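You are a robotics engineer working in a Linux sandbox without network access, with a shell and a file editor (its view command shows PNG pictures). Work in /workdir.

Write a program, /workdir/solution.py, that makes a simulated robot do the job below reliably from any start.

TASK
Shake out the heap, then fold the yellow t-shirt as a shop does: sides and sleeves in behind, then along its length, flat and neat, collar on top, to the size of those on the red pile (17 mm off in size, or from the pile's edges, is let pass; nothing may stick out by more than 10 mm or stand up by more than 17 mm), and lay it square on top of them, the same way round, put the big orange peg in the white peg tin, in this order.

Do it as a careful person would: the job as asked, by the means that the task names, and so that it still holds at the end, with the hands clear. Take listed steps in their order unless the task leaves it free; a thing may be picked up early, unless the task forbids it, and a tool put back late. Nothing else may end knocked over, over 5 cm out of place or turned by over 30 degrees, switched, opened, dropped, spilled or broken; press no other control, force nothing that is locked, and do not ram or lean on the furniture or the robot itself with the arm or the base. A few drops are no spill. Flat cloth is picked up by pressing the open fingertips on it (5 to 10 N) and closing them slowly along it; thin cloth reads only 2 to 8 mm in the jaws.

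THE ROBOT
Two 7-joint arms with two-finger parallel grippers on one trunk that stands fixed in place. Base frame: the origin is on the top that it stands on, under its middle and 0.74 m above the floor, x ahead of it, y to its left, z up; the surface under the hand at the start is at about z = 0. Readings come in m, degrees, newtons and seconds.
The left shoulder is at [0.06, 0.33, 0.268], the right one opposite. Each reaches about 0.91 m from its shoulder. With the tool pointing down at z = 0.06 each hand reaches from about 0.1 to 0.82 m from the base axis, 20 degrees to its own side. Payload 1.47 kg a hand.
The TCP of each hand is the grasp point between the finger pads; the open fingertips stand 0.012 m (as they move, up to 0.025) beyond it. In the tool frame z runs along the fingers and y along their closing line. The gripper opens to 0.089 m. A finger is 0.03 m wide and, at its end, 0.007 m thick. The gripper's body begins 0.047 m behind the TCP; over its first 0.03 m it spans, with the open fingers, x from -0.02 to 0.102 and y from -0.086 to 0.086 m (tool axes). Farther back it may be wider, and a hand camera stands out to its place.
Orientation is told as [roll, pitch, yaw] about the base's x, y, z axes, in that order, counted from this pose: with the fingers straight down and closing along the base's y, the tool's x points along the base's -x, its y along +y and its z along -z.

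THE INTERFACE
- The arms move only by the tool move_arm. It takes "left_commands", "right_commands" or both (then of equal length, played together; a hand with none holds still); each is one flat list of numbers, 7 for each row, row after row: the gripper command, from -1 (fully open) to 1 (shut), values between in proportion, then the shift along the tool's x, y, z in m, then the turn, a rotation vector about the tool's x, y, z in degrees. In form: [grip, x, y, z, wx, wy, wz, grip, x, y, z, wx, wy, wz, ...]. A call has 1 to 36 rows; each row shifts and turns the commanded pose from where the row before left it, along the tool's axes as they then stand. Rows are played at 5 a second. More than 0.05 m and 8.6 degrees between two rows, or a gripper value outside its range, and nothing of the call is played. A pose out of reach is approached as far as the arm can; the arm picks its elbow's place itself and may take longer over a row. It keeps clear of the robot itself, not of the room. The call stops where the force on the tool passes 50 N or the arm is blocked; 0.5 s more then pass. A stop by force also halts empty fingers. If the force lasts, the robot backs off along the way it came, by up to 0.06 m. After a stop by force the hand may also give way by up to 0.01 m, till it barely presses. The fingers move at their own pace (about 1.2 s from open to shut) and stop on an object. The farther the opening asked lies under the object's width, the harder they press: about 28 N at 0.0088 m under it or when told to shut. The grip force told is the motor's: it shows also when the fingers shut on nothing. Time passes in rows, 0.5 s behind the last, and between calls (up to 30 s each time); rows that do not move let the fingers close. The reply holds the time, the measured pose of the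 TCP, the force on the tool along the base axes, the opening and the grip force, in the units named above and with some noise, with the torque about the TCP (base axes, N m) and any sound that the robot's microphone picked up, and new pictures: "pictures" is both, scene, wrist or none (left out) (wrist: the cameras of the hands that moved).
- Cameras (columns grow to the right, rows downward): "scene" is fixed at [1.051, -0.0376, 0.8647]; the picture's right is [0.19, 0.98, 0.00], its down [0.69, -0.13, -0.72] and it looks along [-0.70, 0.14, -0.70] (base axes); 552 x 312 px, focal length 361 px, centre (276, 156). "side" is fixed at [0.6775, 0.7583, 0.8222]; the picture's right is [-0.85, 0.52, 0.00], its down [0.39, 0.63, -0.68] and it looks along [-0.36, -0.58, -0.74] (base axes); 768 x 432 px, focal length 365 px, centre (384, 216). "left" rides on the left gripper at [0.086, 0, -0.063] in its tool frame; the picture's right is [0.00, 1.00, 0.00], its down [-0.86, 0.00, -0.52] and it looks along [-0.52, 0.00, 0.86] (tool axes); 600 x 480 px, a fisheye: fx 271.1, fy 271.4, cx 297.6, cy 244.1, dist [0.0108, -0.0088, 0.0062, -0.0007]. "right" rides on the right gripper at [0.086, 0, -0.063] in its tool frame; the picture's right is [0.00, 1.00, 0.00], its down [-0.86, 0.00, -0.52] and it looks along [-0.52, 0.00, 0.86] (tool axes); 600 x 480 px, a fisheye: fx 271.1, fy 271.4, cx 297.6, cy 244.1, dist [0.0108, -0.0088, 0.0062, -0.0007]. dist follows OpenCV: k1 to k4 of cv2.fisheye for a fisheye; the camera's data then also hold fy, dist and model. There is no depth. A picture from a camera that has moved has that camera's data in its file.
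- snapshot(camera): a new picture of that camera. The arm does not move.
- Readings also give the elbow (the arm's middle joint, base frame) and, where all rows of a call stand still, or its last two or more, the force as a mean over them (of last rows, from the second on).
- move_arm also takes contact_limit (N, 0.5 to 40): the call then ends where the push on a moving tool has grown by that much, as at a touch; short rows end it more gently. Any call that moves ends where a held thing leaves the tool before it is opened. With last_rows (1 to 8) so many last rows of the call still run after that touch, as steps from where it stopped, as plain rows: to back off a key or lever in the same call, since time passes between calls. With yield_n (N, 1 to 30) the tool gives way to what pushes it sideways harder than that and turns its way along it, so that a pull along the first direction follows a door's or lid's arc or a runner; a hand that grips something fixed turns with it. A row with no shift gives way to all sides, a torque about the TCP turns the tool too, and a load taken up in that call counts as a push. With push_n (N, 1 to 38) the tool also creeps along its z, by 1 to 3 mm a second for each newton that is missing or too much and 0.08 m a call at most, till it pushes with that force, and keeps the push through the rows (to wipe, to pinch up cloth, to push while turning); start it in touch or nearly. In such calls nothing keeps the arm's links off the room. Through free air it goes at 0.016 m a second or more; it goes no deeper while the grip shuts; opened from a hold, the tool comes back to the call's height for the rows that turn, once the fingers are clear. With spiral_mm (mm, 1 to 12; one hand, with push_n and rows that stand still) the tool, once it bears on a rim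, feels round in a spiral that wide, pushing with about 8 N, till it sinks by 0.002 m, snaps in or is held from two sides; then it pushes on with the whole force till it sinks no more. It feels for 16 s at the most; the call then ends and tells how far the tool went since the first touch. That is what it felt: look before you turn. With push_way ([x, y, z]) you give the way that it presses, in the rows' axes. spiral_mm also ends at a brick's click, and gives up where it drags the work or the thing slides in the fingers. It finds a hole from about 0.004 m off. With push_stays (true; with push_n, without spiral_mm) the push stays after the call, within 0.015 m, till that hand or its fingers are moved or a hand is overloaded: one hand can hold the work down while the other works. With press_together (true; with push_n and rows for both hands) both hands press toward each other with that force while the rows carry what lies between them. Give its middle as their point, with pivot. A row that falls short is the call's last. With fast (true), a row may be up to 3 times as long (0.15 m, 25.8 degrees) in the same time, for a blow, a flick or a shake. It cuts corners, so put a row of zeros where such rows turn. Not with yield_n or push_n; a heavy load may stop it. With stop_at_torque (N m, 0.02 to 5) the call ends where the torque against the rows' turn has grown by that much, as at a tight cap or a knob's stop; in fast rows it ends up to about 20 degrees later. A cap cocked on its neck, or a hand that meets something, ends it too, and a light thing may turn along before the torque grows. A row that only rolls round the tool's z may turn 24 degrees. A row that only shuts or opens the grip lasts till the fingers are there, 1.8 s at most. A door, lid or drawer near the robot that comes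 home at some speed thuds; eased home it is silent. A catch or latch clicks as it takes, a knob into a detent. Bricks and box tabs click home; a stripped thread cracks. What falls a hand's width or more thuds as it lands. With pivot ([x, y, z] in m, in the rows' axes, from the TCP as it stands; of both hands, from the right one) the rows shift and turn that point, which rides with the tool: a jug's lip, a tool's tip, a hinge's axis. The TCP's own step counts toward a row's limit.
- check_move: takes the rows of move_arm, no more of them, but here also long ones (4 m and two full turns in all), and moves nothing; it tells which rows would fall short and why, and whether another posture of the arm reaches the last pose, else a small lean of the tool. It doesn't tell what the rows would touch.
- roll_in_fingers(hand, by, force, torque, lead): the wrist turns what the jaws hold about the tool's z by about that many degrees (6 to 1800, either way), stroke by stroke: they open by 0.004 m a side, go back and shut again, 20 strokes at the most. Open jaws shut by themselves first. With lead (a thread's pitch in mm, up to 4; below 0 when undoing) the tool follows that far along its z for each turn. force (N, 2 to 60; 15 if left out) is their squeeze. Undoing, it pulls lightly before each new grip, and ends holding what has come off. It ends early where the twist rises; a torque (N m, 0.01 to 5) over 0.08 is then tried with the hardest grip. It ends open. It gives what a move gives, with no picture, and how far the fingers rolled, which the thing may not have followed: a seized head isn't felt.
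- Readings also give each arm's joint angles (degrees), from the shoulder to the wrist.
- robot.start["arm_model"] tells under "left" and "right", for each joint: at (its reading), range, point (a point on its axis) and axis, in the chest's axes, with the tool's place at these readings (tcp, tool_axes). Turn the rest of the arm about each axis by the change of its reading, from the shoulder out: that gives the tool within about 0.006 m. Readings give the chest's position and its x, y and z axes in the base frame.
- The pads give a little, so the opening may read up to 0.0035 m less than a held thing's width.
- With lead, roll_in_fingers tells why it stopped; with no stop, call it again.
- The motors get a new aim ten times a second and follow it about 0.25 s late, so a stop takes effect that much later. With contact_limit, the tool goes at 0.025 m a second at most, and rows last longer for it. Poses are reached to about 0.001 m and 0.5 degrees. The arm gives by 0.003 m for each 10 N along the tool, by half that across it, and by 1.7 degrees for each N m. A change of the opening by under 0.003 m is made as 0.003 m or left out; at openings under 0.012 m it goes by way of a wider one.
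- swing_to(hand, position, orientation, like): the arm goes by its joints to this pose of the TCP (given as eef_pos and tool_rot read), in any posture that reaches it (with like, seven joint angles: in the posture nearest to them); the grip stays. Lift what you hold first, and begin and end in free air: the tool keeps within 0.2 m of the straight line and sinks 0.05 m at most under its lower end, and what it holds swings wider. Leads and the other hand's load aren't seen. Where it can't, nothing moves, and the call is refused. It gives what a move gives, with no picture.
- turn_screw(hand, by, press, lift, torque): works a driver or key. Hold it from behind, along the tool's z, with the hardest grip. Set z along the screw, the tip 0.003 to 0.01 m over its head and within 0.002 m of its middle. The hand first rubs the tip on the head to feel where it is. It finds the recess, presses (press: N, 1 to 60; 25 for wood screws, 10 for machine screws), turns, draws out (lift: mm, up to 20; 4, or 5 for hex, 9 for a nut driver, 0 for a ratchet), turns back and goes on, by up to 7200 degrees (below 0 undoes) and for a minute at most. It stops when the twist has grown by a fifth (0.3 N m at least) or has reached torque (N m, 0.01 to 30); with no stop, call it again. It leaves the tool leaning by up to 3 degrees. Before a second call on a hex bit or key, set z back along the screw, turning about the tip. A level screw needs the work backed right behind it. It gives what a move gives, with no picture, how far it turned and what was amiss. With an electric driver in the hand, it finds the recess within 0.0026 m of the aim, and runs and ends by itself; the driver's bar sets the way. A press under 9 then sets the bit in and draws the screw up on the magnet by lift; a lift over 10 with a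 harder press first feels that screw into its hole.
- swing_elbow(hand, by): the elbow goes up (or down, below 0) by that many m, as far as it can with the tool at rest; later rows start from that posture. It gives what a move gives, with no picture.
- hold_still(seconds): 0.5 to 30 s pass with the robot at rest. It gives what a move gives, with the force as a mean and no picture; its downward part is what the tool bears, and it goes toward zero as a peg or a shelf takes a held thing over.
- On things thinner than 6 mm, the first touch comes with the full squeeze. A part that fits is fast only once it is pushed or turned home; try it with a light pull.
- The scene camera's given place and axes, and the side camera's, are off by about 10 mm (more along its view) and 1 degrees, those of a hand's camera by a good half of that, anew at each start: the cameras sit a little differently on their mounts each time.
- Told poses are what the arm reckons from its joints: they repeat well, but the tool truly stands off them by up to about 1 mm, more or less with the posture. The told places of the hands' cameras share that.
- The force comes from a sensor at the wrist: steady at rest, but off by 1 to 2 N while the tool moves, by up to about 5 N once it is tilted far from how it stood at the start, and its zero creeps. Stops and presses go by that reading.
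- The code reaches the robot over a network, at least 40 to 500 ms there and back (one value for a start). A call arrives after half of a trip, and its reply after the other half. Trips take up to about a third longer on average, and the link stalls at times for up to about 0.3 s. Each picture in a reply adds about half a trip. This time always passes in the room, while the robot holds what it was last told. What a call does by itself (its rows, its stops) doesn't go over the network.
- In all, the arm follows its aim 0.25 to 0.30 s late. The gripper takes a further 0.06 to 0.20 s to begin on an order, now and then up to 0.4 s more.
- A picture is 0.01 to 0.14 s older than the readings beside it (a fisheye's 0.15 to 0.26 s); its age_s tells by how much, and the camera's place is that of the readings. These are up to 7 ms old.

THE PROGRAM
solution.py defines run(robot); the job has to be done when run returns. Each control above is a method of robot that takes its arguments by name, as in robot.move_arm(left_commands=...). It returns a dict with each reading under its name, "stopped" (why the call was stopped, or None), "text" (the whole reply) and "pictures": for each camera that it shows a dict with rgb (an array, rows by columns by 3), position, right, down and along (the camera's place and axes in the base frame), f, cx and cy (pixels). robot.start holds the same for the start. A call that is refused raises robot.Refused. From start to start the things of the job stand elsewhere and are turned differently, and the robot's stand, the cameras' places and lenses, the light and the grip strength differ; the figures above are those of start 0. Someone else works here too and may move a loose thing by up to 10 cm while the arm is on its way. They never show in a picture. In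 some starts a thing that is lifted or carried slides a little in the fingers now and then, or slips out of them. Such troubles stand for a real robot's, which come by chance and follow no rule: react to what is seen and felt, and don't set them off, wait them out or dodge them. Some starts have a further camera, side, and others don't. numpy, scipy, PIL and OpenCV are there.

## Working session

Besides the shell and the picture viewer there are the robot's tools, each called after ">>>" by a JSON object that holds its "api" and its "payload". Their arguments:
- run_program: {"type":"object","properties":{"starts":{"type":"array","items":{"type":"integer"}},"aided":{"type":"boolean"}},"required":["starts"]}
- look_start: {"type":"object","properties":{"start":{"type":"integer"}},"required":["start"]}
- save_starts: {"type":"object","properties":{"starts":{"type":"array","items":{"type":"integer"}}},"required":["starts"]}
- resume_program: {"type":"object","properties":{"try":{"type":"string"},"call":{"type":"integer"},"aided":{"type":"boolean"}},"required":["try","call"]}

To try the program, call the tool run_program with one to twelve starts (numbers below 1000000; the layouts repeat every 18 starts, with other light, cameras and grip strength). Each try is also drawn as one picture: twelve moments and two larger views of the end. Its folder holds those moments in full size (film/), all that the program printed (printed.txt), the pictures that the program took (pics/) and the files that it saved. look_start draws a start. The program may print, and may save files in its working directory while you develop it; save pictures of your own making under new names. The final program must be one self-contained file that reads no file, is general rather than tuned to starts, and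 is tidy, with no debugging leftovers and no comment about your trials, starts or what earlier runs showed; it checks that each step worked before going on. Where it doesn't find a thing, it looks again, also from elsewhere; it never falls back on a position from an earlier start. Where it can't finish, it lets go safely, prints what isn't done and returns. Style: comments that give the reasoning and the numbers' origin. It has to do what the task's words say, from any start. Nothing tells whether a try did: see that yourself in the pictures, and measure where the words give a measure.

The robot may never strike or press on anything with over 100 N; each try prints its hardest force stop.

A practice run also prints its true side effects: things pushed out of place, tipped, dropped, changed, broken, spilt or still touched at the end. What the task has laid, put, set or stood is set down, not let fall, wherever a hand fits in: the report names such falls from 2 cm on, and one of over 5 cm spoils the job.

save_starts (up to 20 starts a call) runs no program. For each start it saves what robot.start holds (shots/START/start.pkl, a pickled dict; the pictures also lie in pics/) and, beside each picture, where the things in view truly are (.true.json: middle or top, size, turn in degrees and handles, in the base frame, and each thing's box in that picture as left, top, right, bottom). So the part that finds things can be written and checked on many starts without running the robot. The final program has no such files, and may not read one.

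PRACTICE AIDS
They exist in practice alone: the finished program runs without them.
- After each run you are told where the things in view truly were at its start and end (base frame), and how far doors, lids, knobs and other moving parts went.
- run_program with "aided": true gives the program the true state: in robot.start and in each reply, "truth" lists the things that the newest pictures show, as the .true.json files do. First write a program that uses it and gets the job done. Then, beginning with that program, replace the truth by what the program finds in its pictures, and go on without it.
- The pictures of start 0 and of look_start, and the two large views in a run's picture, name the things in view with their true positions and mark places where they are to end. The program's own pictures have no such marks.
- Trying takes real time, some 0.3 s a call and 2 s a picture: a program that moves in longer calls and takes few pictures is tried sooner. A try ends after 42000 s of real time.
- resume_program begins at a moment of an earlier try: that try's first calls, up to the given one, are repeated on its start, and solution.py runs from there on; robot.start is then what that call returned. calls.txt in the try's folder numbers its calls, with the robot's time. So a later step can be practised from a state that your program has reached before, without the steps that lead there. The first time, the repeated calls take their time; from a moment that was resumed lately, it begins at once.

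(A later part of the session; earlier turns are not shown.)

```bash
cd /workdir && cat src/p2_vision.py
```

```text
# ---------------------------------------------------------------------------------------------------------
# Seeing. Pictures are redrawn as maps of a level plane. What lies at that height is at the same place in all
# of them and what stands above it is not, so the part that all maps agree on is a thing's outline there.
# ---------------------------------------------------------------------------------------------------------

CAMERA_AT = np.array([0.086, 0.0, -0.063])  # the hand camera's place and axes in the tool frame
CAMERA_AXES = np.array([[0, 1, 0], [-0.856, 0, -0.517], [-0.517, 0, 0.856]]).T


class Grid:
    """A map of the table around a centre, with +x up and +y to the left."""

    def __init__(self, centre, half, cell):
        self.cell, self.corner = cell, np.asarray(centre[:2], float) + half
        self.shape = tuple(int(2 * h / cell) for h in np.broadcast_to(half, 2))

    def points(self, z):
        rows, columns = np.indices(self.shape, dtype=np.float32)
        x, y = self.corner[0] - self.cell * rows, self.corner[1] - self.cell * columns
        return np.stack([x, y, 0 * x + z], axis=-1).astype(np.float32)

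    def places(self, pixels):
        return flat(self.corner - self.cell * np.asarray(pixels, float)[..., ::-1])

    def pixels(self, places):
        return ((self.corner - places[..., :2]) / self.cell)[..., ::-1]


class View:
    """A hand camera's picture; `mount` is the shift and the turn by which the camera sits off its told place."""

    def __init__(self, picture, opening, mount):
        self.picture, self.opening = picture, opening
        told = np.array([picture["right"], picture["down"], picture["along"]], float).T
        self.at = np.array(picture["position"], float) + told @ mount[:3]
        self.axes = told @ Rotation.from_rotvec(mount[3:]).as_matrix()
        # Usable is the lens's circle above the gripper's body, less the two fingers and their links.
        self.clear = np.zeros(picture["rgb"].shape[:2], np.uint8)
        cv2.circle(self.clear, (int(picture["cx"]), int(picture["cy"])), 285, 1, -1)
        self.clear[405:] = 0
        end = TIP + 0.006 - tip_rise(opening)
        finger = ((-0.008, end), (0.014, end), (-0.008, -0.035), (0.04, -0.035), (0.06, -0.06))
        for side in SIDES:
            box = np.array([(x, side * (opening / 2 + y), z) for x in (-0.022, 0.022) for y, z in finger])
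            shape = self.lens((box - CAMERA_AT) @ CAMERA_AXES).astype(np.int32)
            cv2.fillConvexPoly(self.clear, cv2.convexHull(shape), 0)

    def lens(self, rays):
        """OpenCV's fisheye model; rays more than 80 degrees off the axis go outside the picture."""
        picture, k = self.picture, self.picture["dist"]
        radius = np.hypot(rays[..., 0], rays[..., 1]) + 1e-9
        angle = np.arctan2(radius, rays[..., 2])
        bent = angle * np.polyval([k[3], k[2], k[1], k[0], 1], angle ** 2)
        scale = np.where(angle < 1.4, bent, 10) / radius
        return np.stack([picture["cx"] + picture["f"] * rays[..., 0] * scale,
                         picture["cy"] + picture["fy"] * rays[..., 1] * scale], axis=-1).astype(np.float32)

    def pixels(self, places):
        return self.lens((places - self.at.astype(np.float32)) @ self.axes.astype(np.float32))

    def onto(self, grid, z):
        """The map of the plane at height z, and where it is seen no flatter than about 25 degrees."""
        places = grid.points(z)
        pixels = self.pixels(places)
        seen = cv2.remap(self.clear, pixels, None, cv2.INTER_NEAREST) > 0
        seen &= np.linalg.norm(places - self.at.astype(np.float32), axis=-1) < 2.3 * (self.at[2] - z)
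        return cv2.remap(self.picture["rgb"], pixels, None, cv2.INTER_LINEAR), seen


def hsv(rgb):
    """Hue in degrees, saturation and value from 0 to 1, after the picture's grain is smoothed away."""
    return cv2.split(cv2.cvtColor(cv2.GaussianBlur(rgb, (0, 0), 0.7).astype(np.float32) / 255, cv2.COLOR_RGB2HSV))


# The hues' limits lie between neighbours: pile 0 to 11, peg 12 to 30, shirt 37 to 49, table 87 to 159.
def yellow(hue, saturation, value):
    """Sunlight bleaches the shirt and clips its red; the table's shadows beside it take on a dark olive."""
    return ((hue > 33) & (hue < np.where(value > 0.95, 64, 56)) & (value > 0.18)
            & (saturation > np.interp(value, [0.6, 0.9, 1.0], [0.45, 0.24, 0.14])))


def green(hue, saturation, _):
    return (hue > 70) & (hue < 170) & (saturation > 0.04)


def red(hue, saturation, value):
    return ((hue < 15) | (hue > 335)) & (saturation > 0.3) & (value > 0.18)


def orange(hue, saturation, value):
    return (hue > 8) & (hue < 33) & (saturation > np.interp(value, [0.7, 0.95], [0.38, 0.22])) & (value > 0.18)


def inside_of_tin(hue, saturation, _):
    """White, grey in its own shade, and brown to orange once the peg is in it."""
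    return (saturation < 0.12) | ((saturation < 0.33) & (hue < 80)) | (hue < 36)


def neither_shirt_nor_table(hue, saturation, value):
    return ((hue < 28) | (hue > 172)) & (saturation > 0.4) & (value > 0.18)


def morph(mask, operation, radius):
    kernel = cv2.getStructuringElement(cv2.MORPH_ELLIPSE, (2 * radius + 1, 2 * radius + 1))
    return cv2.morphologyEx(mask.astype(np.uint8), operation, kernel) > 0


def agreement(views, grid, z, colour):
    """For each cell, the share of the views that show it in this colour, among those that see it."""
    votes, voters = np.zeros(grid.shape), np.zeros(grid.shape)
    for view in views:
        rgb, seen = view.onto(grid, z)
        votes += colour(*hsv(rgb)) & seen
        voters += seen
    return votes / np.maximum(voters, 1)


def camera_mount(views, centre):
    """How a camera sits on its mount: the correction at which the table's grain matches in all its views.

    The told place is some 5 mm and 0.5 degrees off, which would cost up to 10 mm on the table. This is a
    Gauss-Newton fit from coarse to fine, on maps freed of shading, held near the told place by a weak prior.
    """
    grid = Grid(centre, np.array([0.30, 0.36]), 0.002)
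    prior = 20 * np.diag([0.006 ** -2] * 3 + [0.01 ** -2] * 3)
    mount = np.zeros(6)
    for blur, stride in ((4, 3), (4, 3), (2.5, 2), (1.5, 2), (1, 1)):
        maps = []
        for view in (View(told.picture, told.opening, mount) for told in views):
            rgb, seen = view.onto(grid, 0.0)
            seen &= morph(morph(green(*hsv(rgb)), cv2.MORPH_CLOSE, 3), cv2.MORPH_ERODE, 3)
            weight = seen.astype(np.float32)

            def smooth(image, sigma):
                return (cv2.GaussianBlur(image * weight, (0, 0), sigma)
                        / (cv2.GaussianBlur(weight, (0, 0), sigma) + 1e-6))

            grain = np.log(rgb[..., 1].astype(np.float32) + 12)
            grain = smooth(grain, blur) - smooth(grain, 2.5 * blur)
            grain /= np.sqrt(smooth(grain ** 2, 5 * blur) + 1e-4)
            some = np.s_[::stride, ::stride]
            dx, dy = (-slope[some] / grid.cell for slope in np.gradient(grain))
            rays = grid.points(0.0)[some] - view.at
            normal = np.stack([dx, dy, -(dx * rays[..., 0] + dy * rays[..., 1]) / rays[..., 2]], axis=-1)
            effect = np.concatenate([normal @ view.axes, np.cross(rays, normal) @ view.axes], axis=-1)
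            maps.append((grain[some], morph(seen, cv2.MORPH_ERODE, int(blur) + 1)[some], effect))
        pairs = [(a, b, a[1] & b[1]) for i, a in enumerate(maps) for b in maps[:i]]
        effects = np.concatenate([a[2][both] - b[2][both] for a, b, both in pairs])
        errors = np.concatenate([a[0][both] - b[0][both] for a, b, both in pairs])
        weighted = effects.T / (1 + (errors / 0.8) ** 2)
        mount = mount + np.linalg.solve(weighted @ effects + prior, 1.5 * weighted @ errors - prior @ mount)
    return mount


def polyline(corners, spacing):
    """Evenly spaced points along the straight pieces between the corners."""
    corners = np.asarray(corners, float)
    length = np.r_[0, np.cumsum(np.linalg.norm(np.diff(corners, axis=0), axis=1))]
    steps = np.linspace(0, length[-1], max(2, round(length[-1] / spacing) + 1))
    return np.column_stack([np.interp(steps, length, values) for values in corners.T])


class Outline:
    """The edge of a patch on a map, as points 2 mm apart that run anticlockwise."""

    SPACING = 0.002

    def __init__(self, contour, grid):
        points = grid.places(contour[:, 0])
        points = ndimage.gaussian_filter1d(points, 1.5, axis=0, mode="wrap")
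        points = polyline(np.vstack([points, points[:1]]), self.SPACING)[:-1]
        slices = np.cross(points, np.roll(points, -1, axis=0))[:, 2] / 2
        self.centre = slices @ (points + np.roll(points, -1, axis=0)) / 3 / slices.sum()
        self.area = abs(slices.sum())
        self.points = points if slices.sum() > 0 else points[::-1]
        self.normals = unit(np.cross(np.roll(self.points, -3, axis=0) - np.roll(self.points, 3, axis=0), UP))
        self.tree = cKDTree(self.points)

    def distance(self, places):
        return self.tree.query(places)[0]

    def corners(self, leg=0.03):
        """The outward corners as (place, inward direction, turn), judged over legs of this length."""
        k = round(leg / self.SPACING)
        before = unit(self.points - np.roll(self.points, k, axis=0))
        after = unit(np.roll(self.points, -k, axis=0) - self.points)
        turn = wrap(azimuth(after) - azimuth(before))
        peaks = (turn > 45) & (turn == ndimage.maximum_filter1d(turn, 2 * k + 1, mode="wrap"))
        return [(self.points[i], unit(after[i] - before[i]), turn[i]) for i in np.flatnonzero(peaks)]

    def farthest_corner(self, way):
        """The corner that lies farthest along `way`; a right angle counts for 2 cm more than a blunt one."""
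        corners = self.corners() or [(p, unit(self.centre - p), 45) for p in self.points]
        return max(corners, key=lambda corner: corner[0] @ way + 0.02 * min(corner[2], 90) / 45)[:2]

    def box(self):
        """The smallest rectangle round it, as its centre, its long axis, its length and its width."""
        corners = flat(cv2.boxPoints(cv2.minAreaRect(self.points[:, :2].astype(np.float32))))
        short, long = sorted([corners[1] - corners[0], corners[2] - corners[1]], key=np.linalg.norm)
        return corners.mean(axis=0), unit(long), np.linalg.norm(long), np.linalg.norm(short)

    def fit(self, model, frame):
        """Slides a frame till the model's (u, v) points lie on the outline; returns it and their misses."""
        for _ in range(15):
            places = frame.place(*model.T)
            miss, nearest = self.tree.query(places)
            normals, pivot = self.normals[nearest], places.mean(axis=0)
            effects = np.column_stack([normals[:, :2], np.cross(places - pivot, normals)[:, 2]])
            weighted = effects.T / (1 + (miss / 0.005) ** 2)
            errors = np.sum((self.points[nearest] - places) * normals, axis=1)
            change = np.linalg.solve(weighted @ effects + np.diag([0.1, 0.1, 0.001]), weighted @ errors)
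            turn = Rotation.from_rotvec(UP * change[2])
            frame = Frame(pivot + turn.apply(frame.origin - pivot) + flat(change), turn.apply(frame.down))
        return frame, self.distance(frame.place(*model.T))


def outlines(mask, grid, least_area):
    """The patches of a mask, largest first."""
    contours, _ = cv2.findContours(mask.astype(np.uint8), cv2.RETR_EXTERNAL, cv2.CHAIN_APPROX_NONE)
    found = [Outline(c, grid) for c in contours if cv2.contourArea(c) * grid.cell ** 2 > least_area]
    return sorted(found, key=lambda outline: -outline.area)


class Frame:
    """A shirt's own measures: v runs from the collar's points down its length, u across it."""

    def __init__(self, origin, down):
        self.origin, self.down = flat(origin), unit(flat(down))
        self.across = np.cross(UP, self.down)

    def place(self, u, v):
        return self.origin + np.multiply.outer(u, self.across) + np.multiply.outer(v, self.down)

    def measures(self, places):
        return (places - self.origin) @ self.across, (places - self.origin) @ self.down


class Table:
    """The top's outline: the hull of the green planks, which also spans their sunlit and covered parts."""

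    def __init__(self, views):
        grid = Grid([0.4, 0.0], np.array([0.55, 1.1]), 0.004)
        planks = morph(agreement(views, grid, 0.0, green) > 0.6, cv2.MORPH_CLOSE, 3)
        found = outlines(morph(planks, cv2.MORPH_OPEN, 2), grid, 0.2)
        if not found:
            raise Setback("the table is not in sight")
        self.corners = flat(cv2.boxPoints(cv2.minAreaRect(found[0].points[:, :2].astype(np.float32))))
        self.far_edge = np.sort(self.corners[:, 0])[2]

    def patches(self, views, grid, z, colour, least_area, share=0.85, beyond=0.0):
        """The outlines of one colour at height z, leaving out the floor and the wood past the table's edge."""
        top = np.zeros(grid.shape, np.uint8)
        corners = self.corners + np.sign(self.corners - self.corners.mean(axis=0)) * beyond
        cv2.fillConvexPoly(top, grid.pixels(corners).round().astype(np.int32), 1)
        mask = (agreement(views, grid, z, colour) > share) & (top > 0)
        return outlines(morph(morph(mask, cv2.MORPH_CLOSE, 2), cv2.MORPH_OPEN, 2), grid, least_area)


# The t-shirt as it lies flat: its length, the width of its hem, and its top edge from shoulder to shoulder.
SHIRT_LENGTH, HEM_WIDTH = 0.42, 0.318
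SHOULDERS = polyline([(-0.135, 0.047), (-0.051, 0), (-0.028, 0.011), (0, 0.014),
                      (0.028, 0.011), (0.051, 0), (0.135, 0.047)], 0.005)
PILE_RIM = 0.007  # a finger meets the pile this far outside the outline that shows from above
PILE_TOP = 0.042  # two folded shirts of 21 mm
TIN_RADIUS, TIN_HEIGHT = 0.045, 0.06
PEG_LENGTH, PEG_HEIGHT = 0.068, 0.016


def find_hem(outline):
    """The hem's corners, left one first, and the way up the shirt; None if no edge passes for the hem.

    No other edge of the shirt is a third of a metre long with a straight side square to it at both ends. The
    shirt is always laid across the lane, so only edges within 28 degrees of that count.
    """
    best, least = None, 0.0138
    corners = [corner[0] for corner in outline.corners()]
    for a in corners:
        for b in corners:
            inward = np.cross(UP, unit(b - a))
            if (not 0.78 < np.linalg.norm(b - a) / HEM_WIDTH < 1.15 or (outline.centre - a) @ inward < 0.06
                    or abs(inward[0]) < 0.88):
                continue
            # A hem may be cut askew by 8 degrees.
            sides = [0.12 * heading(azimuth(inward) + skew) for skew in (-6, 0, 6)]
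            miss = min(max(outline.distance(polyline(edge, 0.005)).mean()
                           for edge in ((a, b), (a, a + side), (b, b + side))) for side in sides)
            if miss < least:
                best, least = (np.array(sorted([a, b], key=lambda p: -p[1])), inward), miss
    return best


def find_flat_shirt(outline, hem):
    """The shirt's frame if it lies flat: collar and shoulders whole, square to the sides and at full length."""
    corners, inward = hem
    middle = corners.mean(axis=0)
    sides = [outline.points[outline.tree.query(corner + 0.15 * inward)[1]] - corner for corner in corners]
    along = Frame(middle, -sum(sides))
    u, v = along.measures(outline.points)
    top, miss = outline.fit(SHOULDERS, Frame(along.place(0, v[np.abs(u) < 0.08].min()), along.down))
    shirt = Frame(top.origin, middle - top.origin)
    skew = max(abs(wrap(azimuth(way) - azimuth(shirt.down))) for way in (top.down, along.down))
    whole = abs(np.linalg.norm(middle - top.origin) / SHIRT_LENGTH - 1) < 0.09
    return shirt if whole and skew < 7 and miss.mean() < 0.005 and miss.max() < 0.02 else None


def shows_front(views, shirt):
    """Whether the front's deep neckline, a thin dark seam 0.12 m wide and 0.07 m deep, is on top.

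    The best fitting arc is scored in units of the cloth's own mottle: the front gives about 2, the back 1.
    """
    t = np.linspace(-0.85, 0.85, 60)
    arcs = np.array([shirt.place(shift + 0.06 * t, depth - (depth - 0.012) * np.abs(t) ** power)
                     for shift in np.linspace(-0.008, 0.008, 9) for depth in np.linspace(0.06, 0.078, 13)
                     for power in (1.5, 2, 2.5)]) + UP * 0.004
    across = np.cross(UP, unit(np.gradient(arcs, axis=1)))
    scores = []
    for view in views:
        light = cv2.GaussianBlur(np.log(view.picture["rgb"].sum(axis=-1, dtype=np.float32) + 30), (0, 0), 0.6)
        left, seam, right = (cv2.remap(light, view.pixels(arcs + step * across), None, cv2.INTER_LINEAR)
                             for step in (-0.003, 0, 0.003))
        dark = (left + right) / 2 - seam
        scores.append(np.clip(dark / (np.median(np.abs(dark)) + 1e-4), -3, 3).mean(axis=1).max())
    return np.mean(scores) > 1.6


class Packet:
    """A folded shirt: its frame with the origin amid the collar end, its size and its middle."""

    def __init__(self, outline, down=None, rim=0.0):
        centre, axis, length, _ = outline.box()
        if down is None:
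            collar = SHOULDERS[np.abs(SHOULDERS[:, 0]) < 0.075]
            down = min((axis, -axis), key=lambda way: outline.fit(
                collar, Frame(centre - way * length / 2, way))[1].mean())
        if abs(axis @ down) < 0.7:
            axis = np.cross(axis, UP)
        frame = Frame(centre, axis * np.sign(axis @ down))
        # The two long sides give a finer direction than the box, which any one bump tilts.
        for _ in range(2):
            u, v = frame.measures(outline.points)
            sides = [(side * u > 0.04) & (np.abs(v - 0.01) < 0.07) for side in SIDES]
            if min(side.sum() for side in sides) < 5:
                raise Setback("what should be a folded shirt has no straight sides")
            slope, middle = np.mean([np.polyfit(v[side], u[side], 1) for side in sides], axis=0)
            frame = Frame(frame.place(middle, 0), frame.down + slope * frame.across)
        u, v = frame.measures(outline.points)
        half, end = np.median(np.abs(u[sides[0] | sides[1]])), np.median(v[(v > 0) & (np.abs(u) < 0.07)])
        self.outline, self.frame = outline, Frame(frame.place(0, v.min() - rim), frame.down)
        self.width, self.length = 2 * (half + rim), end - v.min() + 2 * rim
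        self.pose = Frame(self.frame.place(0, self.length / 2), frame.down)
        self.sticks_out = max(np.abs(u).max() - half, v.max() - end)

    def size_miss(self, other):
        return max(abs(self.width - other.width), abs(self.length - other.length))

    def edge_miss(self, other):
        """How far, at the worst of its four corners, an edge lies from the other's edge."""
        across, along = np.array([-0.5, 0.5, -0.5, 0.5]), np.array([0, 0, 1, 1])
        u, v = other.frame.measures(self.frame.place(across * self.width, along * self.length))
        return np.abs([u - across * other.width, v - along * other.length]).max()


def find_tin(views, grid, table):
    """The tin's middle, where a pale disc ends in a bright rim at the tin's height; None if there is none."""
    reach = int((TIN_RADIUS + 0.012) / grid.cell)
    radius = np.hypot(*np.mgrid[-reach:reach + 1, -reach:reach + 1]) * grid.cell - TIN_RADIUS

    def mean_over(image, low, high):
        ring = ((radius > low) & (radius <= high)).astype(np.float32)
        return cv2.filter2D(image.astype(np.float32), -1, ring / ring.sum())

    rim, voters = np.zeros(grid.shape), np.zeros(grid.shape)
    for view in views:
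        rgb, seen = view.onto(grid, TIN_HEIGHT)
        # White differs most from the green planks in red.
        brightness = np.log(rgb[..., 0] + 20.0)
        whole = mean_over(seen, -1, 0.006) > 0.97
        rim += whole * (mean_over(brightness, -0.004, 0) - mean_over(brightness, 0.001, 0.006))
        voters += whole
    disc = mean_over(agreement(views, grid, TIN_HEIGHT, inside_of_tin), -1, -0.002)
    # The arms' own feet, which are white and round too, stand behind x = 0.15.
    points = grid.points(0.0)
    on_table = ((points[..., :2] > table.corners.min(axis=0)[:2] + 0.03)
                & (points[..., :2] < table.corners.max(axis=0)[:2] - 0.03)).all(axis=-1) & (points[..., 0] > 0.17)
    score = rim / np.maximum(voters, 1) * (disc > 0.6) * on_table
    best = np.unravel_index(score.argmax(), grid.shape)
    return grid.places(best[::-1]) if score[best] > 0.15 else None


def find_peg(views, grid, table):
    """The peg's middle and long axis; None if nothing orange has its size. The floor behind the robot is orange too."""
    for outline in table.patches(views, grid, PEG_HEIGHT * 0.75, orange, 0.0003, share=0.6, beyond=-0.008):
        centre, axis, length, width = outline.box()
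        if abs(length - PEG_LENGTH) < 0.02 and 0.009 < width < 0.034 and centre[0] > 0.03:
            return centre, axis
    return None



def holds_peg(views, tin):
    """Whether the tin's floor shows the peg's strong orange; empty, it is no more than a dull brown."""
    grid = Grid(tin, 0.034, 0.001)
    share = agreement(views, grid, PEG_HEIGHT, lambda hue, saturation, _: (hue < 36) & (saturation > 0.6))
    return share[np.linalg.norm(grid.points(0.0) - tin, axis=-1) < 0.034].mean() > 0.1
```

```bash
cd /workdir && head -c 29000 src/p3_job.py
```

```text
# ---------------------------------------------------------------------------------------------------------
# The job.
# ---------------------------------------------------------------------------------------------------------

LEFTWARD = np.array([0.0, 1.0, 0.0])
PAIR = column(SIDES) * LEFTWARD  # from a point midway between the hands to the left one and to the right one
SLEEVE_DRAG = 0.10
SLEEVE_ENDS = (0.012, 0.02)
COLLAR_PINCH = (0.075, 0.033)
END_LEAN = 15
CARRY_PINCH = (0.064, 0.028)
CARRY_LEAN = 15
NARROWER = 0.010
TAPER = 0.03
ROUNDS = 16
SIDE_HEIGHTS = (-0.001, 0.0015)
COLLAR_HEIGHTS = (0.0005, 0.003)
# The task's tolerances, less 2 mm for what the cameras may be off.
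SIZE_LEEWAY, STICKING_LEEWAY = 0.015, 0.010


class Job:
    def __init__(self, robot):
        self.arms = Arms(robot)
        self.mount = {hand: np.zeros(6) for hand in BOTH}
        self.table = None
        self.lane = 0.0  # the y of the free strip of table on which the shirt is worked
        self.roomy_side = 1
        self.last_seen = {}
        self.views = []  # the newest pair of views
        self.touched = self.stacked = False
        self.pile_home = None  # where the pile belongs, while it is away from there
        self.last_try = False
        self.flaws = []

    def attempt(self, step, tries):
        """Runs a step till it comes off; returns whether it did."""
        for left in reversed(range(tries)):
            try:
                step()
                return True
            except Setback as setback:
                print(f"{'Trying again' if left else 'Giving up'}, since {setback}.")
                self.let_go()
        return False

    # ----- looking -----

    def look(self, move):
        """Plays a move and takes a picture with each of its hands; two still rows let the pictures catch up."""
        pictures = move.wait(2).play(pictures="wrist", rows_a_call=30)["pictures"]
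        return [View(pictures.get(hand) or self.arms.call("snapshot", camera=hand)["pictures"][hand],
                     self.arms.opening(hand), self.mount[hand]) for hand in move.hands]

    def survey(self):
        """Turns both cameras round above the table, to calibrate them and to see where things are."""
        # Yaw, lean toward the camera's side, and place of the left hand; the right one mirrors it.
        tour = ((140, 10, (0.36, 0.28, 0.275)), (90, 20, (0.36, 0.29, 0.275)), (0, 20, (0.33, 0.28, 0.275)),
                (-80, 10, (0.36, 0.28, 0.215)), (45, 15, (0.41, 0.20, 0.18)))
        views = []
        for yaw, lean, place in tour:
            places, yaws = np.array(place) * [[1, 1, 1], [1, -1, 1]], SIDES * yaw
            if not views:
                for k in (1, 0):
                    self.arms.swing(BOTH[k], places[k], yaws[k], lean * heading(yaws[k]))
            views.append(self.look(self.arms.move(*BOTH).to(places, yaws, lean * heading(yaws), OPEN)))
        self.take_stock(views)

    def take_stock(self, pairs):
        views = []
        for hand, own in zip(BOTH, zip(*pairs)):
            self.mount[hand] = camera_mount(own, [0.38, 0.22 * SIDE[hand]])
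            views += [View(view.picture, view.opening, self.mount[hand]) for view in own]
        self.table = Table(views)
        grid = Grid([0.4, 0.0], np.array([0.4, 0.9]), 0.002)
        for name, colour, z in (("shirt", yellow, 0.02), ("pile", red, PILE_TOP)):
            for outline in self.table.patches(views, grid, z, colour, 0.008, share=0.6)[:1]:
                self.last_seen[name] = outline.centre
        peg, tin = find_peg(views, grid, self.table), find_tin(views, grid, self.table)
        others = [o.points for o in self.table.patches(views, grid, 0.02, neither_shirt_nor_table, 0.002, 0.7, -0.01)]
        if peg is not None:
            self.last_seen["peg"] = peg[0]
            others.append(peg[0] + 0.02 * PAIR)
        if tin is not None:
            self.last_seen["tin"] = tin
            others.append(tin + TIN_RADIUS * PAIR)
        # The shirt and a finger beside its sleeve need 0.26 m to either side. Both hands reach best in the
        # middle, so the lane keeps near it.
        taken = np.concatenate(others + [self.table.corners])
        taken = taken[(taken[:, 0] > 0.1)][:, 1]
        lanes = np.linspace(-0.165, 0.165, 67)
        room = np.abs(taken - lanes[:, None]).min(axis=1)
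        self.lane = lanes[np.argmax(np.minimum(room, 0.26) - 0.1 * np.abs(lanes))]
        self.roomy_side = -1 if min(taken - self.lane, key=abs) > 0 else 1

    def part(self):
        """Takes hands that are close together, or crossed, straight back toward their own sides."""
        move = self.arms.move(*BOTH)
        apart = move.tip[0, 1] - move.tip[1, 1]
        if apart < 0.15:
            move.by((0.2 - apart) / 2 * PAIR + UP * 0.03, lean=0 * UP).play()

    def alone(self, hand, room=0.33):
        """A move for one hand, after the other has gone out of the way."""
        self.part()
        other = BOTH[hand == "left"]
        side = SIDE[other]
        aside = np.array([0.36, side * max(side * self.lane + room, 0.3), 0.26])
        move = self.arms.move(other)
        if np.linalg.norm(move.tip - aside) > 0.03:
            move.to(aside, 90 * side, 0 * UP, OPEN).play()
        return self.arms.move(hand)

    def views_of(self, spot):
        """Two views from above a spot: by both hands over the lane, else one after the other by the nearer hand."""
        spot = np.array([np.clip(spot[0], 0.24, self.table.far_edge - 0.17), spot[1], 0.26])
        if abs(spot[1] - self.lane) < 0.13 and not self.holding():
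            self.part()
            self.views = self.look(self.arms.move(*BOTH).to(spot + 0.11 * PAIR, 90 * SIDES, 0 * UP, OPEN))
        else:
            hand = (self.holding() or [BOTH[int(spot[1] < self.lane)]])[0]
            gap = None if self.holding() else OPEN
            outward = SIDE[hand] * LEFTWARD
            move = self.alone(hand)
            # The camera looks 31 degrees inward from the fingers, so this lean has it look nearly straight down.
            self.views = (self.look(move.to(spot - 0.02 * outward, 90 * SIDE[hand], 22 * outward, gap))
                          + self.look(move.to(spot - 0.09 * outward + [0.03, 0, -0.04], lean=30 * outward)))
        for hand in BOTH:
            self.arms.raise_elbow(hand)
        return self.views

    def search(self, name, find):
        """Finds a thing where it was last seen, or else anywhere on the table, and measures it from right above.

        `find` takes the views and a map round their spot, and gives the thing's place and its measures, or None.
        """
        sweep = [np.array([x, self.lane + y, 0.0]) for y in (0.0, -0.25, -0.45, 0.25, 0.45) for x in (0.3, 0.5)]
        for spot in [self.last_seen.get(name, sweep[0])] + sweep:
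            for _ in range(3):
                found = find(self.views_of(spot), Grid(spot, np.array([0.36, 0.42]), 0.0015))
                if found is None:
                    break
                self.last_seen[name] = found[0]
                if np.linalg.norm(flat(found[0] - spot)) < 0.13:
                    return found[1]
                spot = found[0]
        raise Setback(f"the {name} is not in sight")

    def find_patch(self, name, colour, z):
        def find(views, grid):
            found = self.table.patches(views, grid, z, colour, 0.008, beyond=-0.004 if name == "shirt" else 0.01)
            return (found[0].centre, found[0]) if found else None
        return self.search(name, find)

    def find_shirt(self, z=0.004):
        return self.find_patch("shirt", yellow, z)

    # ----- handling -----

    def yaw_for(self, hand, place, closing, liked):
        """A yaw at which the fingers close about along `closing`, with the camera short of the table's far edge."""
        exact = wrap(azimuth(closing) + 90, 180) + np.array([-180, 0, 180])
        yaws = within_turn(hand, place, exact)
        too_far = (place[0] + 0.12 * heading(yaws)[:, 0] > self.table.far_edge) & (abs(place[1] - self.lane) > 0.24)
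        return yaws[np.argmin(np.abs(yaws - exact) + 0.1 * np.abs(yaws - liked) + 100 * too_far)]

    def take(self, move, edges, inward, liked, rows_a_call=ROWS_A_CALL, **options):
        """Pinches the edges and lifts them a little; a hand that comes up empty tries once more, farther in."""
        edges, inward = np.broadcast_arrays(np.atleast_2d(edges), inward)
        inward, leans = map(np.array, zip(*map(stance, move.hands, edges, inward)))
        if np.linalg.norm(edges[0] - edges[-1]) < 0.2:
            # Side by side the hands have to lean alike, or their wrists would meet.
            most = np.linalg.norm(leans, axis=1).argmax()
            inward[:], leans[:] = inward[most], leans[most]
        yaws = [self.yaw_for(*one) for one in zip(move.hands, edges, inward, np.resize(liked, len(edges)))]
        move.pinch(edges, inward, yaws, leans, **options).by(UP * 0.006).play(rows_a_call=rows_a_call)
        for k, hand in enumerate(move.hands):
            if hand not in self.holding():
                again = self.arms.move(hand).pinch(edges[k] + 0.008 * inward[k], inward[k], yaws[k], leans[k], **options)
                again.by(UP * 0.006).play(rows_a_call=rows_a_call)
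        move.restart()
        return move.check_hold()

    def holding(self):
        gap = self.arms.gap
        return [hand for hand in BOTH if gap[hand] < 0.02 and self.arms.opening(hand) > 1.3 * gap[hand] + 0.001]

    def let_go(self):
        """Sets down what is held, opens and lifts the hands; whatever part of that fails, the rest is still done."""
        with contextlib.suppress(Setback):
            if self.holding():
                move = self.arms.move(*self.holding())
                if move.tip[:, 2].max() > 0.03:
                    move.to(np.maximum(move.tip, [-1, -1, 0.09]))
                    move.by(flat(np.array([0.42, self.lane, 0]) - move.tip.mean(axis=0)))
                    move.to(flat(move.tip) + UP * 0.07, lean=0 * UP).play(rows_a_call=5)
                    move.to(flat(move.tip) + UP * 0.003).play(rows_a_call=1, contact_limit=4)
        with contextlib.suppress(Setback):
            move = self.arms.move(*BOTH)
            move.by(UP * 0.006, gap=[max(self.arms.gap[hand], 0.035) for hand in BOTH]).wait(2).play()
        for hands in (BOTH, BOTH[:1], BOTH[1:]):
            with contextlib.suppress(Setback):
                move = self.arms.move(*hands)
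                if move.tip[:, 2].min() < 0.14:
                    move.to(np.maximum(move.tip, [-1, -1, 0.15])).play()

    def insist(self, good, flaw):
        """A flaw in the work has it begun anew; on the last try the work goes on, and the flaw is told at the end."""
        if not good and not self.last_try:
            raise Setback(flaw)
        if not good:
            self.flaws.append(flaw)

    # ----- shaking out -----

    def pull_taut(self, move, x, z, most):
        """Lifts what both hands hold and parts them till it pulls; returns half of the span that just holds it."""
        half = np.linalg.norm(move.tip[0] - move.tip[1]) / 2
        middle = np.array([x, self.lane, z])
        if half < most - 0.012:
            move.to(middle + (half - 0.003) * PAIR).play()
            move.to(middle + most * PAIR, step=0.005).play(contact_limit=2)
            # The stop comes a quarter of a second late, which is 6 mm for each hand.
            half = np.linalg.norm(move.check_hold().tip[0] - move.tip[1]) / 2 - 0.006
        move.to(middle + half * PAIR)
        return half

    def shake(self, outline, way):
        """Lifts the shirt by one corner, shakes it, and lays it across the lane with its lowest part at the left."""
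        corner, inward = outline.farthest_corner(heading(way))
        move = self.take(self.alone("left", room=0.52), corner, inward, 0, rows_a_call=7, inside=0.035, above=0.15)
        self.touched = True
        start = self.lane + 0.2
        move.by([-0.03, 0, 0.24]).to([0.42, self.lane + 0.08, 0.53], 0, 0 * UP).play(rows_a_call=5)
        for _ in range(2):
            move.by([0, -0.04, -0.07], step=0.09).wait().by([0, 0.04, 0.07], step=0.09).wait().play(fast=True)
        move.check_hold().to([0.41, start, 0.52]).wait(2).to([0.41, start - 0.03, 0.42])
        move.to([0.40, start - 0.25, 0.195]).to([0.39, start - 0.41, 0.012])
        self.last_seen["shirt"] = np.array([0.4, self.lane, 0])
        move.release(-LEFTWARD).play(rows_a_call=8)

    def lay_by_ends(self, outline, left, right):
        """Stretches the shirt between two corners and drags it onto the table, so the rest trails behind them."""
        ends = [outline.farthest_corner(heading(angle)) for angle in (left, right)]
        if ends[0][0][1] - ends[1][0][1] < 0.2:
            raise Setback("the shirt's ends lie too close together")
        move = self.take(self.arms.move(*BOTH), *map(np.array, zip(*ends)), 0, inside=0.03)
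        self.last_seen["shirt"] = np.array([0.4, self.lane, 0])
        move.by(UP * 0.03).to(flat(move.tip) + UP * 0.15, 0, 0 * UP)
        half = self.pull_taut(move, 0.48, 0.34, 0.23)
        far = min(0.64, self.table.far_edge + 0.01)
        # The lowest edge hangs 0.31 m down. It has to land while it travels, or it rolls under.
        for x, z in ((far, 0.335), (far - 0.07, 0.28), (0.33, 0.07), (0.27, 0.025)):
            move.to(np.array([x, self.lane, z]) + half * PAIR)
        move.wait().release(PAIR).play()

    def lay_by_hem(self, corners, inward):
        """Hangs the shirt by its hem, so that the collar falls open, and lays it down with the collar nearest."""
        edges = corners - 0.018 * column(SIDES) * unit(corners[0] - corners[1])
        move = self.take(self.arms.move(*BOTH), edges, inward, 90 * SIDES)
        hang = SHIRT_LENGTH - 0.02
        collar = min(0.625, self.table.far_edge - 0.012) - SHIRT_LENGTH
        self.last_seen["shirt"] = np.array([collar + 0.2, self.lane, 0])
        half = np.linalg.norm(edges[0] - edges[1]) / 2
        move.to(np.array([0.40, self.lane, 0.19]) + half * PAIR, 90 * SIDES, 0 * UP)
        half = self.pull_taut(move, 0.28, hang + 0.04, HEM_WIDTH / 2 - 0.005)
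        # Touching down 3 cm too near has the whole shirt dragged by that much, which draws it smooth.
        move.to(np.array([collar - 0.035, self.lane, hang + 0.04]) + half * PAIR).wait(2)
        for x, z in ((collar - 0.025, hang), (collar + hang - 0.075, 0.04)):
            move.to(np.array([x, self.lane, z]) + half * PAIR)
        move.to(np.array([collar + hang, self.lane, 0.006]) + half * PAIR, step=0.03)
        move.wait().release(heading(0)).play()

    def spread(self):
        """Shakes the shirt out till it lies flat on its front, collar nearest; returns its frame and outline.

        Hung by any corner, its lowest point is a sleeve's tip or a corner of the hem. Two such points are
        stretched out, which brings the other sleeve to light; laid by both sleeves it shows its hem.
        """
        # The heap is taken from its far right, where the post behind it is out of the way.
        way, lays, by_hem = -110 if self.touched else -72, None, 0
        for _ in range(ROUNDS):
            try:
                outline = self.find_shirt()
                hem = lays and find_hem(outline)
                shirt = hem and find_flat_shirt(outline, hem)
                depth, breadth = np.ptp(outline.points[:, :2], axis=0)
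                if shirt and by_hem and abs(azimuth(shirt.down)) < 20:
                    if not shows_front(self.views, shirt):
                        return shirt, outline
                    # Taken by the left sleeve and laid toward the right, it comes to lie on its other face.
                    way, lays = 110, None
                if lays is not None and hem and by_hem < 3:
                    by_hem += 1
                    self.lay_by_hem(*hem)
                elif lays == 0 and breadth > 0.38:
                    lays = 1
                    self.lay_by_ends(outline, 75, -90)
                elif lays == 1 and depth > 0.21:
                    # It lies spread between a sleeve and the hem; the other sleeve is the far corner at the left.
                    lays = 2
                    self.lay_by_ends(outline, 40, -110)
                else:
                    # Short as it is after a shake, it was still held in folds; its lowest part is a better hold.
                    self.shake(outline, 90 if lays == 0 else way)
                    way, lays, by_hem = -110, 0, 0
            except Setback as setback:
                print(f"Shaking again, since {setback}.")
                self.let_go()
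                way, lays = way - 25, None
        raise Setback("the shirt would not lie flat")

    def find_flat(self):
        outline = self.find_shirt()
        hem = find_hem(outline)
        shirt = hem and find_flat_shirt(outline, hem)
        if not shirt:
            raise Setback("the shirt no longer lies flat")
        return shirt, outline

    def sleeve(self, shirt, outline, side):
        u, v = shirt.measures(outline.points)
        return outline.points[np.argmax(np.where((v > 0.09) & (v < 0.17), side * u - 0.2 * v, -1))]

    def seam(self, shirt, outline, side, at):
        u, v = shirt.measures(outline.points)
        return shirt.place(side * np.max(side * u[np.abs(v - at) < 0.008]), at)

    def free_sleeves(self, shirt, outline):
        """Drags the shirt to one side and back: the sleeve that trails rolls out from under itself."""
        for side in (self.roomy_side, -self.roomy_side):
            # Pulled by a sleeve, the shirt creeps toward its collar; pulling a little the other way offsets that.
            outward = side * LEFTWARD
            move = self.take(self.alone(BOTH[side < 0]), self.sleeve(shirt, outline, side), -outward, 0,
                             heights=SIDE_HEIGHTS)
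            move.by((outward + heading(0) / 4) * SLEEVE_DRAG + UP * 0.004, step=0.02).release(outward).play()
            self.last_seen["shirt"] = outline.centre + outward * SLEEVE_DRAG * 0.8
            shirt, outline = self.find_flat()
        return shirt, outline

    # ----- folding -----

    def fold_side(self, shirt, outline, side, line):
        """Folds one side and its sleeve onto the back, so that the fold's outer edge comes to lie at u = line."""
        u, v = shirt.measures(outline.points)
        at = np.max(v[np.abs(side * u - 0.12) < 0.01]) - 0.045
        # The hand of that side takes the sleeve; the other one reaches past it to the side seam.
        edges = np.array([self.sleeve(shirt, outline, side), self.seam(shirt, outline, side, at)])[::side]
        ready = edges + UP * 0.14
        ready[int(side > 0), 1] = self.lane - side * 0.08
        move = self.take(self.arms.move(*BOTH).to(ready, 0, 0 * UP), edges, -side * shirt.across, 0,
                         heights=SIDE_HEIGHTS)
        # The bend takes up 8 mm more cloth than a sharp crease would.
        u, v = shirt.measures(move.tip)
        lines = line - side * TAPER * (v - 0.11)
        heights = column([SLEEVE_ENDS[side < 0], 0.012][::side])
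        move.fold_over(shirt.place(2 * lines + side * 0.008 - u, v) + UP * heights, 30,
                       azimuth(shirt.down) - move.yaw)
        move.release(-side * shirt.across).play()
        outline = self.find_shirt(0.006)
        u, v = shirt.measures(outline.points)
        edge = np.median(u[(side * u > 0) & (v > 0.06) & (v < 0.2)])
        self.insist(abs(edge - line) < 0.015 and np.max(side * (u - edge)) < 0.018, "a side is not folded in cleanly")
        return outline, edge

    def fold_sides(self, shirt, outline, width):
        outline, first = self.fold_side(shirt, outline, 1, width / 2)
        outline, _ = self.fold_side(shirt, outline, -1, first - width)
        u, v = shirt.measures(outline.points)
        body = (v > 0.06) & (v < 0.34)
        slope, middle = np.mean([np.polyfit(v[body & (side * u > 0)], u[body & (side * u > 0)], 1) for side in SIDES], axis=0)
        return Frame(shirt.place(middle, v.min()), shirt.down + slope * shirt.across), outline

    def fold_length(self, strip, outline, length):
        """Folds the collar end over onto the hem end, which turns the collar's face up."""
        u, v = strip.measures(outline.points)
        across = COLLAR_PINCH[0] * SIDES
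        edges = strip.place(across, np.array([np.min(v[np.abs(u - a) < 0.008]) for a in across]))
        move = self.take(self.arms.move(*BOTH), edges, strip.down, 90 * SIDES, inside=COLLAR_PINCH[1], heights=COLLAR_HEIGHTS)
        u, v = strip.measures(move.tip)
        move.fold_over(strip.place(u, 2 * length + 0.025 - v) + UP * 0.016, END_LEAN)
        self.last_seen["shirt"] = strip.place(0, 1.5 * length)
        move.release(strip.down, 0.035).play()
        return Packet(self.find_shirt(0.012), -strip.down)

    # ----- stacking -----

    def find_pile(self, covered=False):
        """With the shirt lying square on it, the pile is measured by that, its collar being away from the robot."""
        if covered:
            return Packet(self.find_patch("pile", yellow, PILE_TOP + 0.012), unit(self.pile_home.down + heading(180)))
        return Packet(self.find_patch("pile", red, PILE_TOP - 0.005), rim=PILE_RIM)

    def push(self, pile, lengthwise, along, aside=0.0, turn=0.0):
        """Pushes the pile like a cart, low down and with the two open fingers against one of its sides.

        They stand 0.096 m apart, which steers it while it goes no more than 14 degrees askew, on bends of 0.3 m.
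        Returns where it should then lie.
        """
        way, other, half = ((pile.pose.down, pile.pose.across, pile.length / 2) if lengthwise else
                            (pile.pose.across, pile.pose.down, pile.width / 2))
        way, along = way * np.sign(along), abs(along)
        aside = np.clip(aside, -along / 4, along / 4) * np.sign(np.cross(way, other)[2])
        turn = np.clip(turn, -np.degrees(along / 0.3), np.degrees(along / 0.3))
        # Leaning keeps the fingers off the shirts above the lowest one.
        centre, back, low = pile.pose.origin, half + TIP_HALF_WIDTH, UP * (0.008 - tip_rise(OPEN))
        ready = centre - way * (back + 0.032)
        arm = azimuth(ready - SHOULDER["left"])
        yaw = arm + wrap(azimuth(-way) - arm)
        move = self.alone("left")
        move.to(ready + UP * 0.12, yaw, 15 * way, OPEN).to(ready + UP * 0.085).play()
        self.arms.raise_elbow("left")
        if move.to(ready + low).play(contact_limit=6)["stopped"]:
            move.by(UP * 0.1).play()
            return centre
        rows = int(np.ceil(along / 0.02))
        move.to(centre - way * back + low, step=0.016)
        for k in np.arange(1, rows + 1) / rows:
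            course = heading(azimuth(way) + turn * (k - 0.5 / rows))
            centre = centre + (course * along + np.cross(UP, course) * aside) / rows
            ahead = heading(azimuth(way) + turn * k)
            move.to(centre - ahead * back + low, yaw + turn * k, 15 * ahead)
        move.wait().by(-ahead * 0.02).by(UP * 0.12).play()
        return centre

    def move_pile(self, pile, goal, tolerance, covered=False):
        """Pushes the pile to a place and a direction, with a new look after each push; returns it as it then lies.

        Lengthwise pushes are made at the outer end of the way, and only where the arm's foot leaves room behind.
        """
        for _ in range(6):
            pose = pile.pose
            u, v = Frame(pose.origin, pose.down + goal.down).measures(goal.origin)
            room = np.linalg.norm(flat(pose.place(0, -0.15 * np.sign(v)) - SHOULDER["left"])) > 0.18
            if abs(v) > tolerance and room and (abs(u) < tolerance or goal.origin[1] < pose.origin[1] - 0.1):
                self.last_seen["pile"] = self.push(pile, True, v)
            elif abs(u) > tolerance:
                self.last_seen["pile"] = self.push(pile, False, u, v, wrap(azimuth(goal.down) - azimuth(pose.down)))
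            else:
                break
            pile = self.find_pile(covered)
        return pile

    def carry(self, packet, floor, pile):
        """Hangs the packet, which lies at height `floor`, by its fold and lays it on the pile, collar first."""
        edges = packet.frame.place(-CARRY_PINCH[0] * SIDES, np.full(2, packet.length)) + UP * floor
        # On the pile the outer finger has to pass over the edge, where on the table it skims.
        move = self.take(self.arms.move(*BOTH), edges, -packet.frame.down, 90 * SIDES, inside=CARRY_PINCH[1],
                         heights=(0.002, 0.006) if floor else (-0.001, 0.008))
        u, v = packet.frame.measures(move.tip)
        hang, start = v.mean(), flat(move.tip)
        for back, z in ((0.03, floor + 0.06), (0.13, floor + hang - 0.02), (0.14, PILE_TOP + hang + 0.04)):
            move.to(start - packet.frame.down * back + UP * z, lean=0 * UP)
        collar = pile.frame.place(u, 0 * u + (pile.length - packet.length) / 2 + 0.003) + UP * PILE_TOP
        down = pile.frame.down
        yaws = move.yaw + wrap(azimuth(down) - azimuth(packet.frame.down))
        move.to(collar - down * 0.025 + UP * (hang + 0.04), yaws).wait(2).play()
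        self.last_seen["shirt"] = pile.pose.origin
        move.check_hold().to(collar - down * 0.02 + UP * hang)
        move.to(collar + down * (hang - 0.07) + UP * 0.05, lean=down * CARRY_LEAN / 2, step=0.03)
        move.to(collar + down * hang + UP * 0.014, lean=down * CARRY_LEAN, step=0.02)
        move.wait().release(down, 0.035).play()
        return Packet(self.find_shirt(PILE_TOP + 0.012), down)

    def clear_pile(self, pile):
        """Takes the shirt off the pile and away from its sides, to the far side of the lane."""
        outline = self.find_shirt(PILE_TOP / 2)
        u, v = pile.pose.measures(outline.points)
        beyond = np.maximum(np.abs(u) - pile.width / 2, np.abs(v) - pile.length / 2)
        if beyond.min() > 0.06:
            return
        if beyond.max() > 0.07:
            corner = outline.points[beyond.argmax()]
            inward, heights = unit(outline.centre - corner), (0.0, 0.0)
        else:
            corner, inward = outline.farthest_corner(-pile.pose.down)
            corner, heights = corner + UP * PILE_TOP, (0.002, 0.002)
        move = self.take(self.alone("left", 0.45), corner, inward, 0, rows_a_call=7, above=0.1, heights=heights)
        self.last_seen["shirt"] = np.array([0.45, self.lane - 0.05, 0])
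        move.by(UP * 0.25).to([0.42, self.lane - 0.05, 0.53], 0, 0 * UP).wait(2).to([0.47, self.lane - 0.12, 0.03])
        move.release(-LEFTWARD).play(rows_a_call=6)

    def stack(self, packet):
        """Lays the packet on the pile, which is first fetched to where both hands reach it."""
        pile = self.find_pile()
        self.pile_home = self.pile_home or pile.pose
        beside = Frame([min(0.36, self.table.far_edge - 0.25), packet.pose.origin[1] + 0.225], heading(180))
        pile = self.move_pile(pile, beside, 0.025)
        packet = Packet(self.find_shirt(0.012), packet.frame.down)
        try:
            for floor in (0, PILE_TOP):
                packet = self.carry(packet, floor, pile)
                flaw = self.flaw_of(packet, pile)
                if not flaw or packet.edge_miss(pile) > 0.04:
                    break
            self.insist(not flaw, flaw)
        except Setback:
            self.let_go()
            self.attempt(lambda: self.clear_pile(pile), 2)
            raise
        self.stacked = True

    def return_pile(self):
        """Pushes the pile back to where it stood, if it has been fetched."""
        if self.pile_home:
            pile = self.move_pile(self.find_pile(self.stacked), self.pile_home, 0.02, self.stacked)
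            if np.linalg.norm(pile.pose.origin - self.pile_home.origin) > 0.04:
                raise Setback("the pile is not back in its place")
            self.pile_home = None

    def flaw_of(self, packet, pile):
        if packet.size_miss(pile) > SIZE_LEEWAY:
            return "the shirt is not the size of those on the pile"
        if packet.sticks_out > STICKING_LEEWAY:
            return "a part of the shirt sticks out"
        if packet.edge_miss(pile) > SIZE_LEEWAY:
            return "the shirt does not lie square on the pile"
        return None

    def fold_and_stack(self):
        self.return_pile()
        pile = self.find_pile()
        shirt, outline = self.free_sleeves(*self.spread())
        # The two halves never lie quite on one another, which makes the packet wider than the strip.
        strip, outline = self.fold_sides(shirt, outline, pile.width - NARROWER)
        packet = self.fold_length(strip, outline, pile.length)
        # Hanging by its fold on the way to the pile evens out small flaws.
        self.insist(packet.size_miss(pile) < 0.025 and packet.sticks_out < 0.02, "the shirt is not folded neatly")
        self.stack(packet)

    # ----- the peg -----

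    def find_peg(s
```

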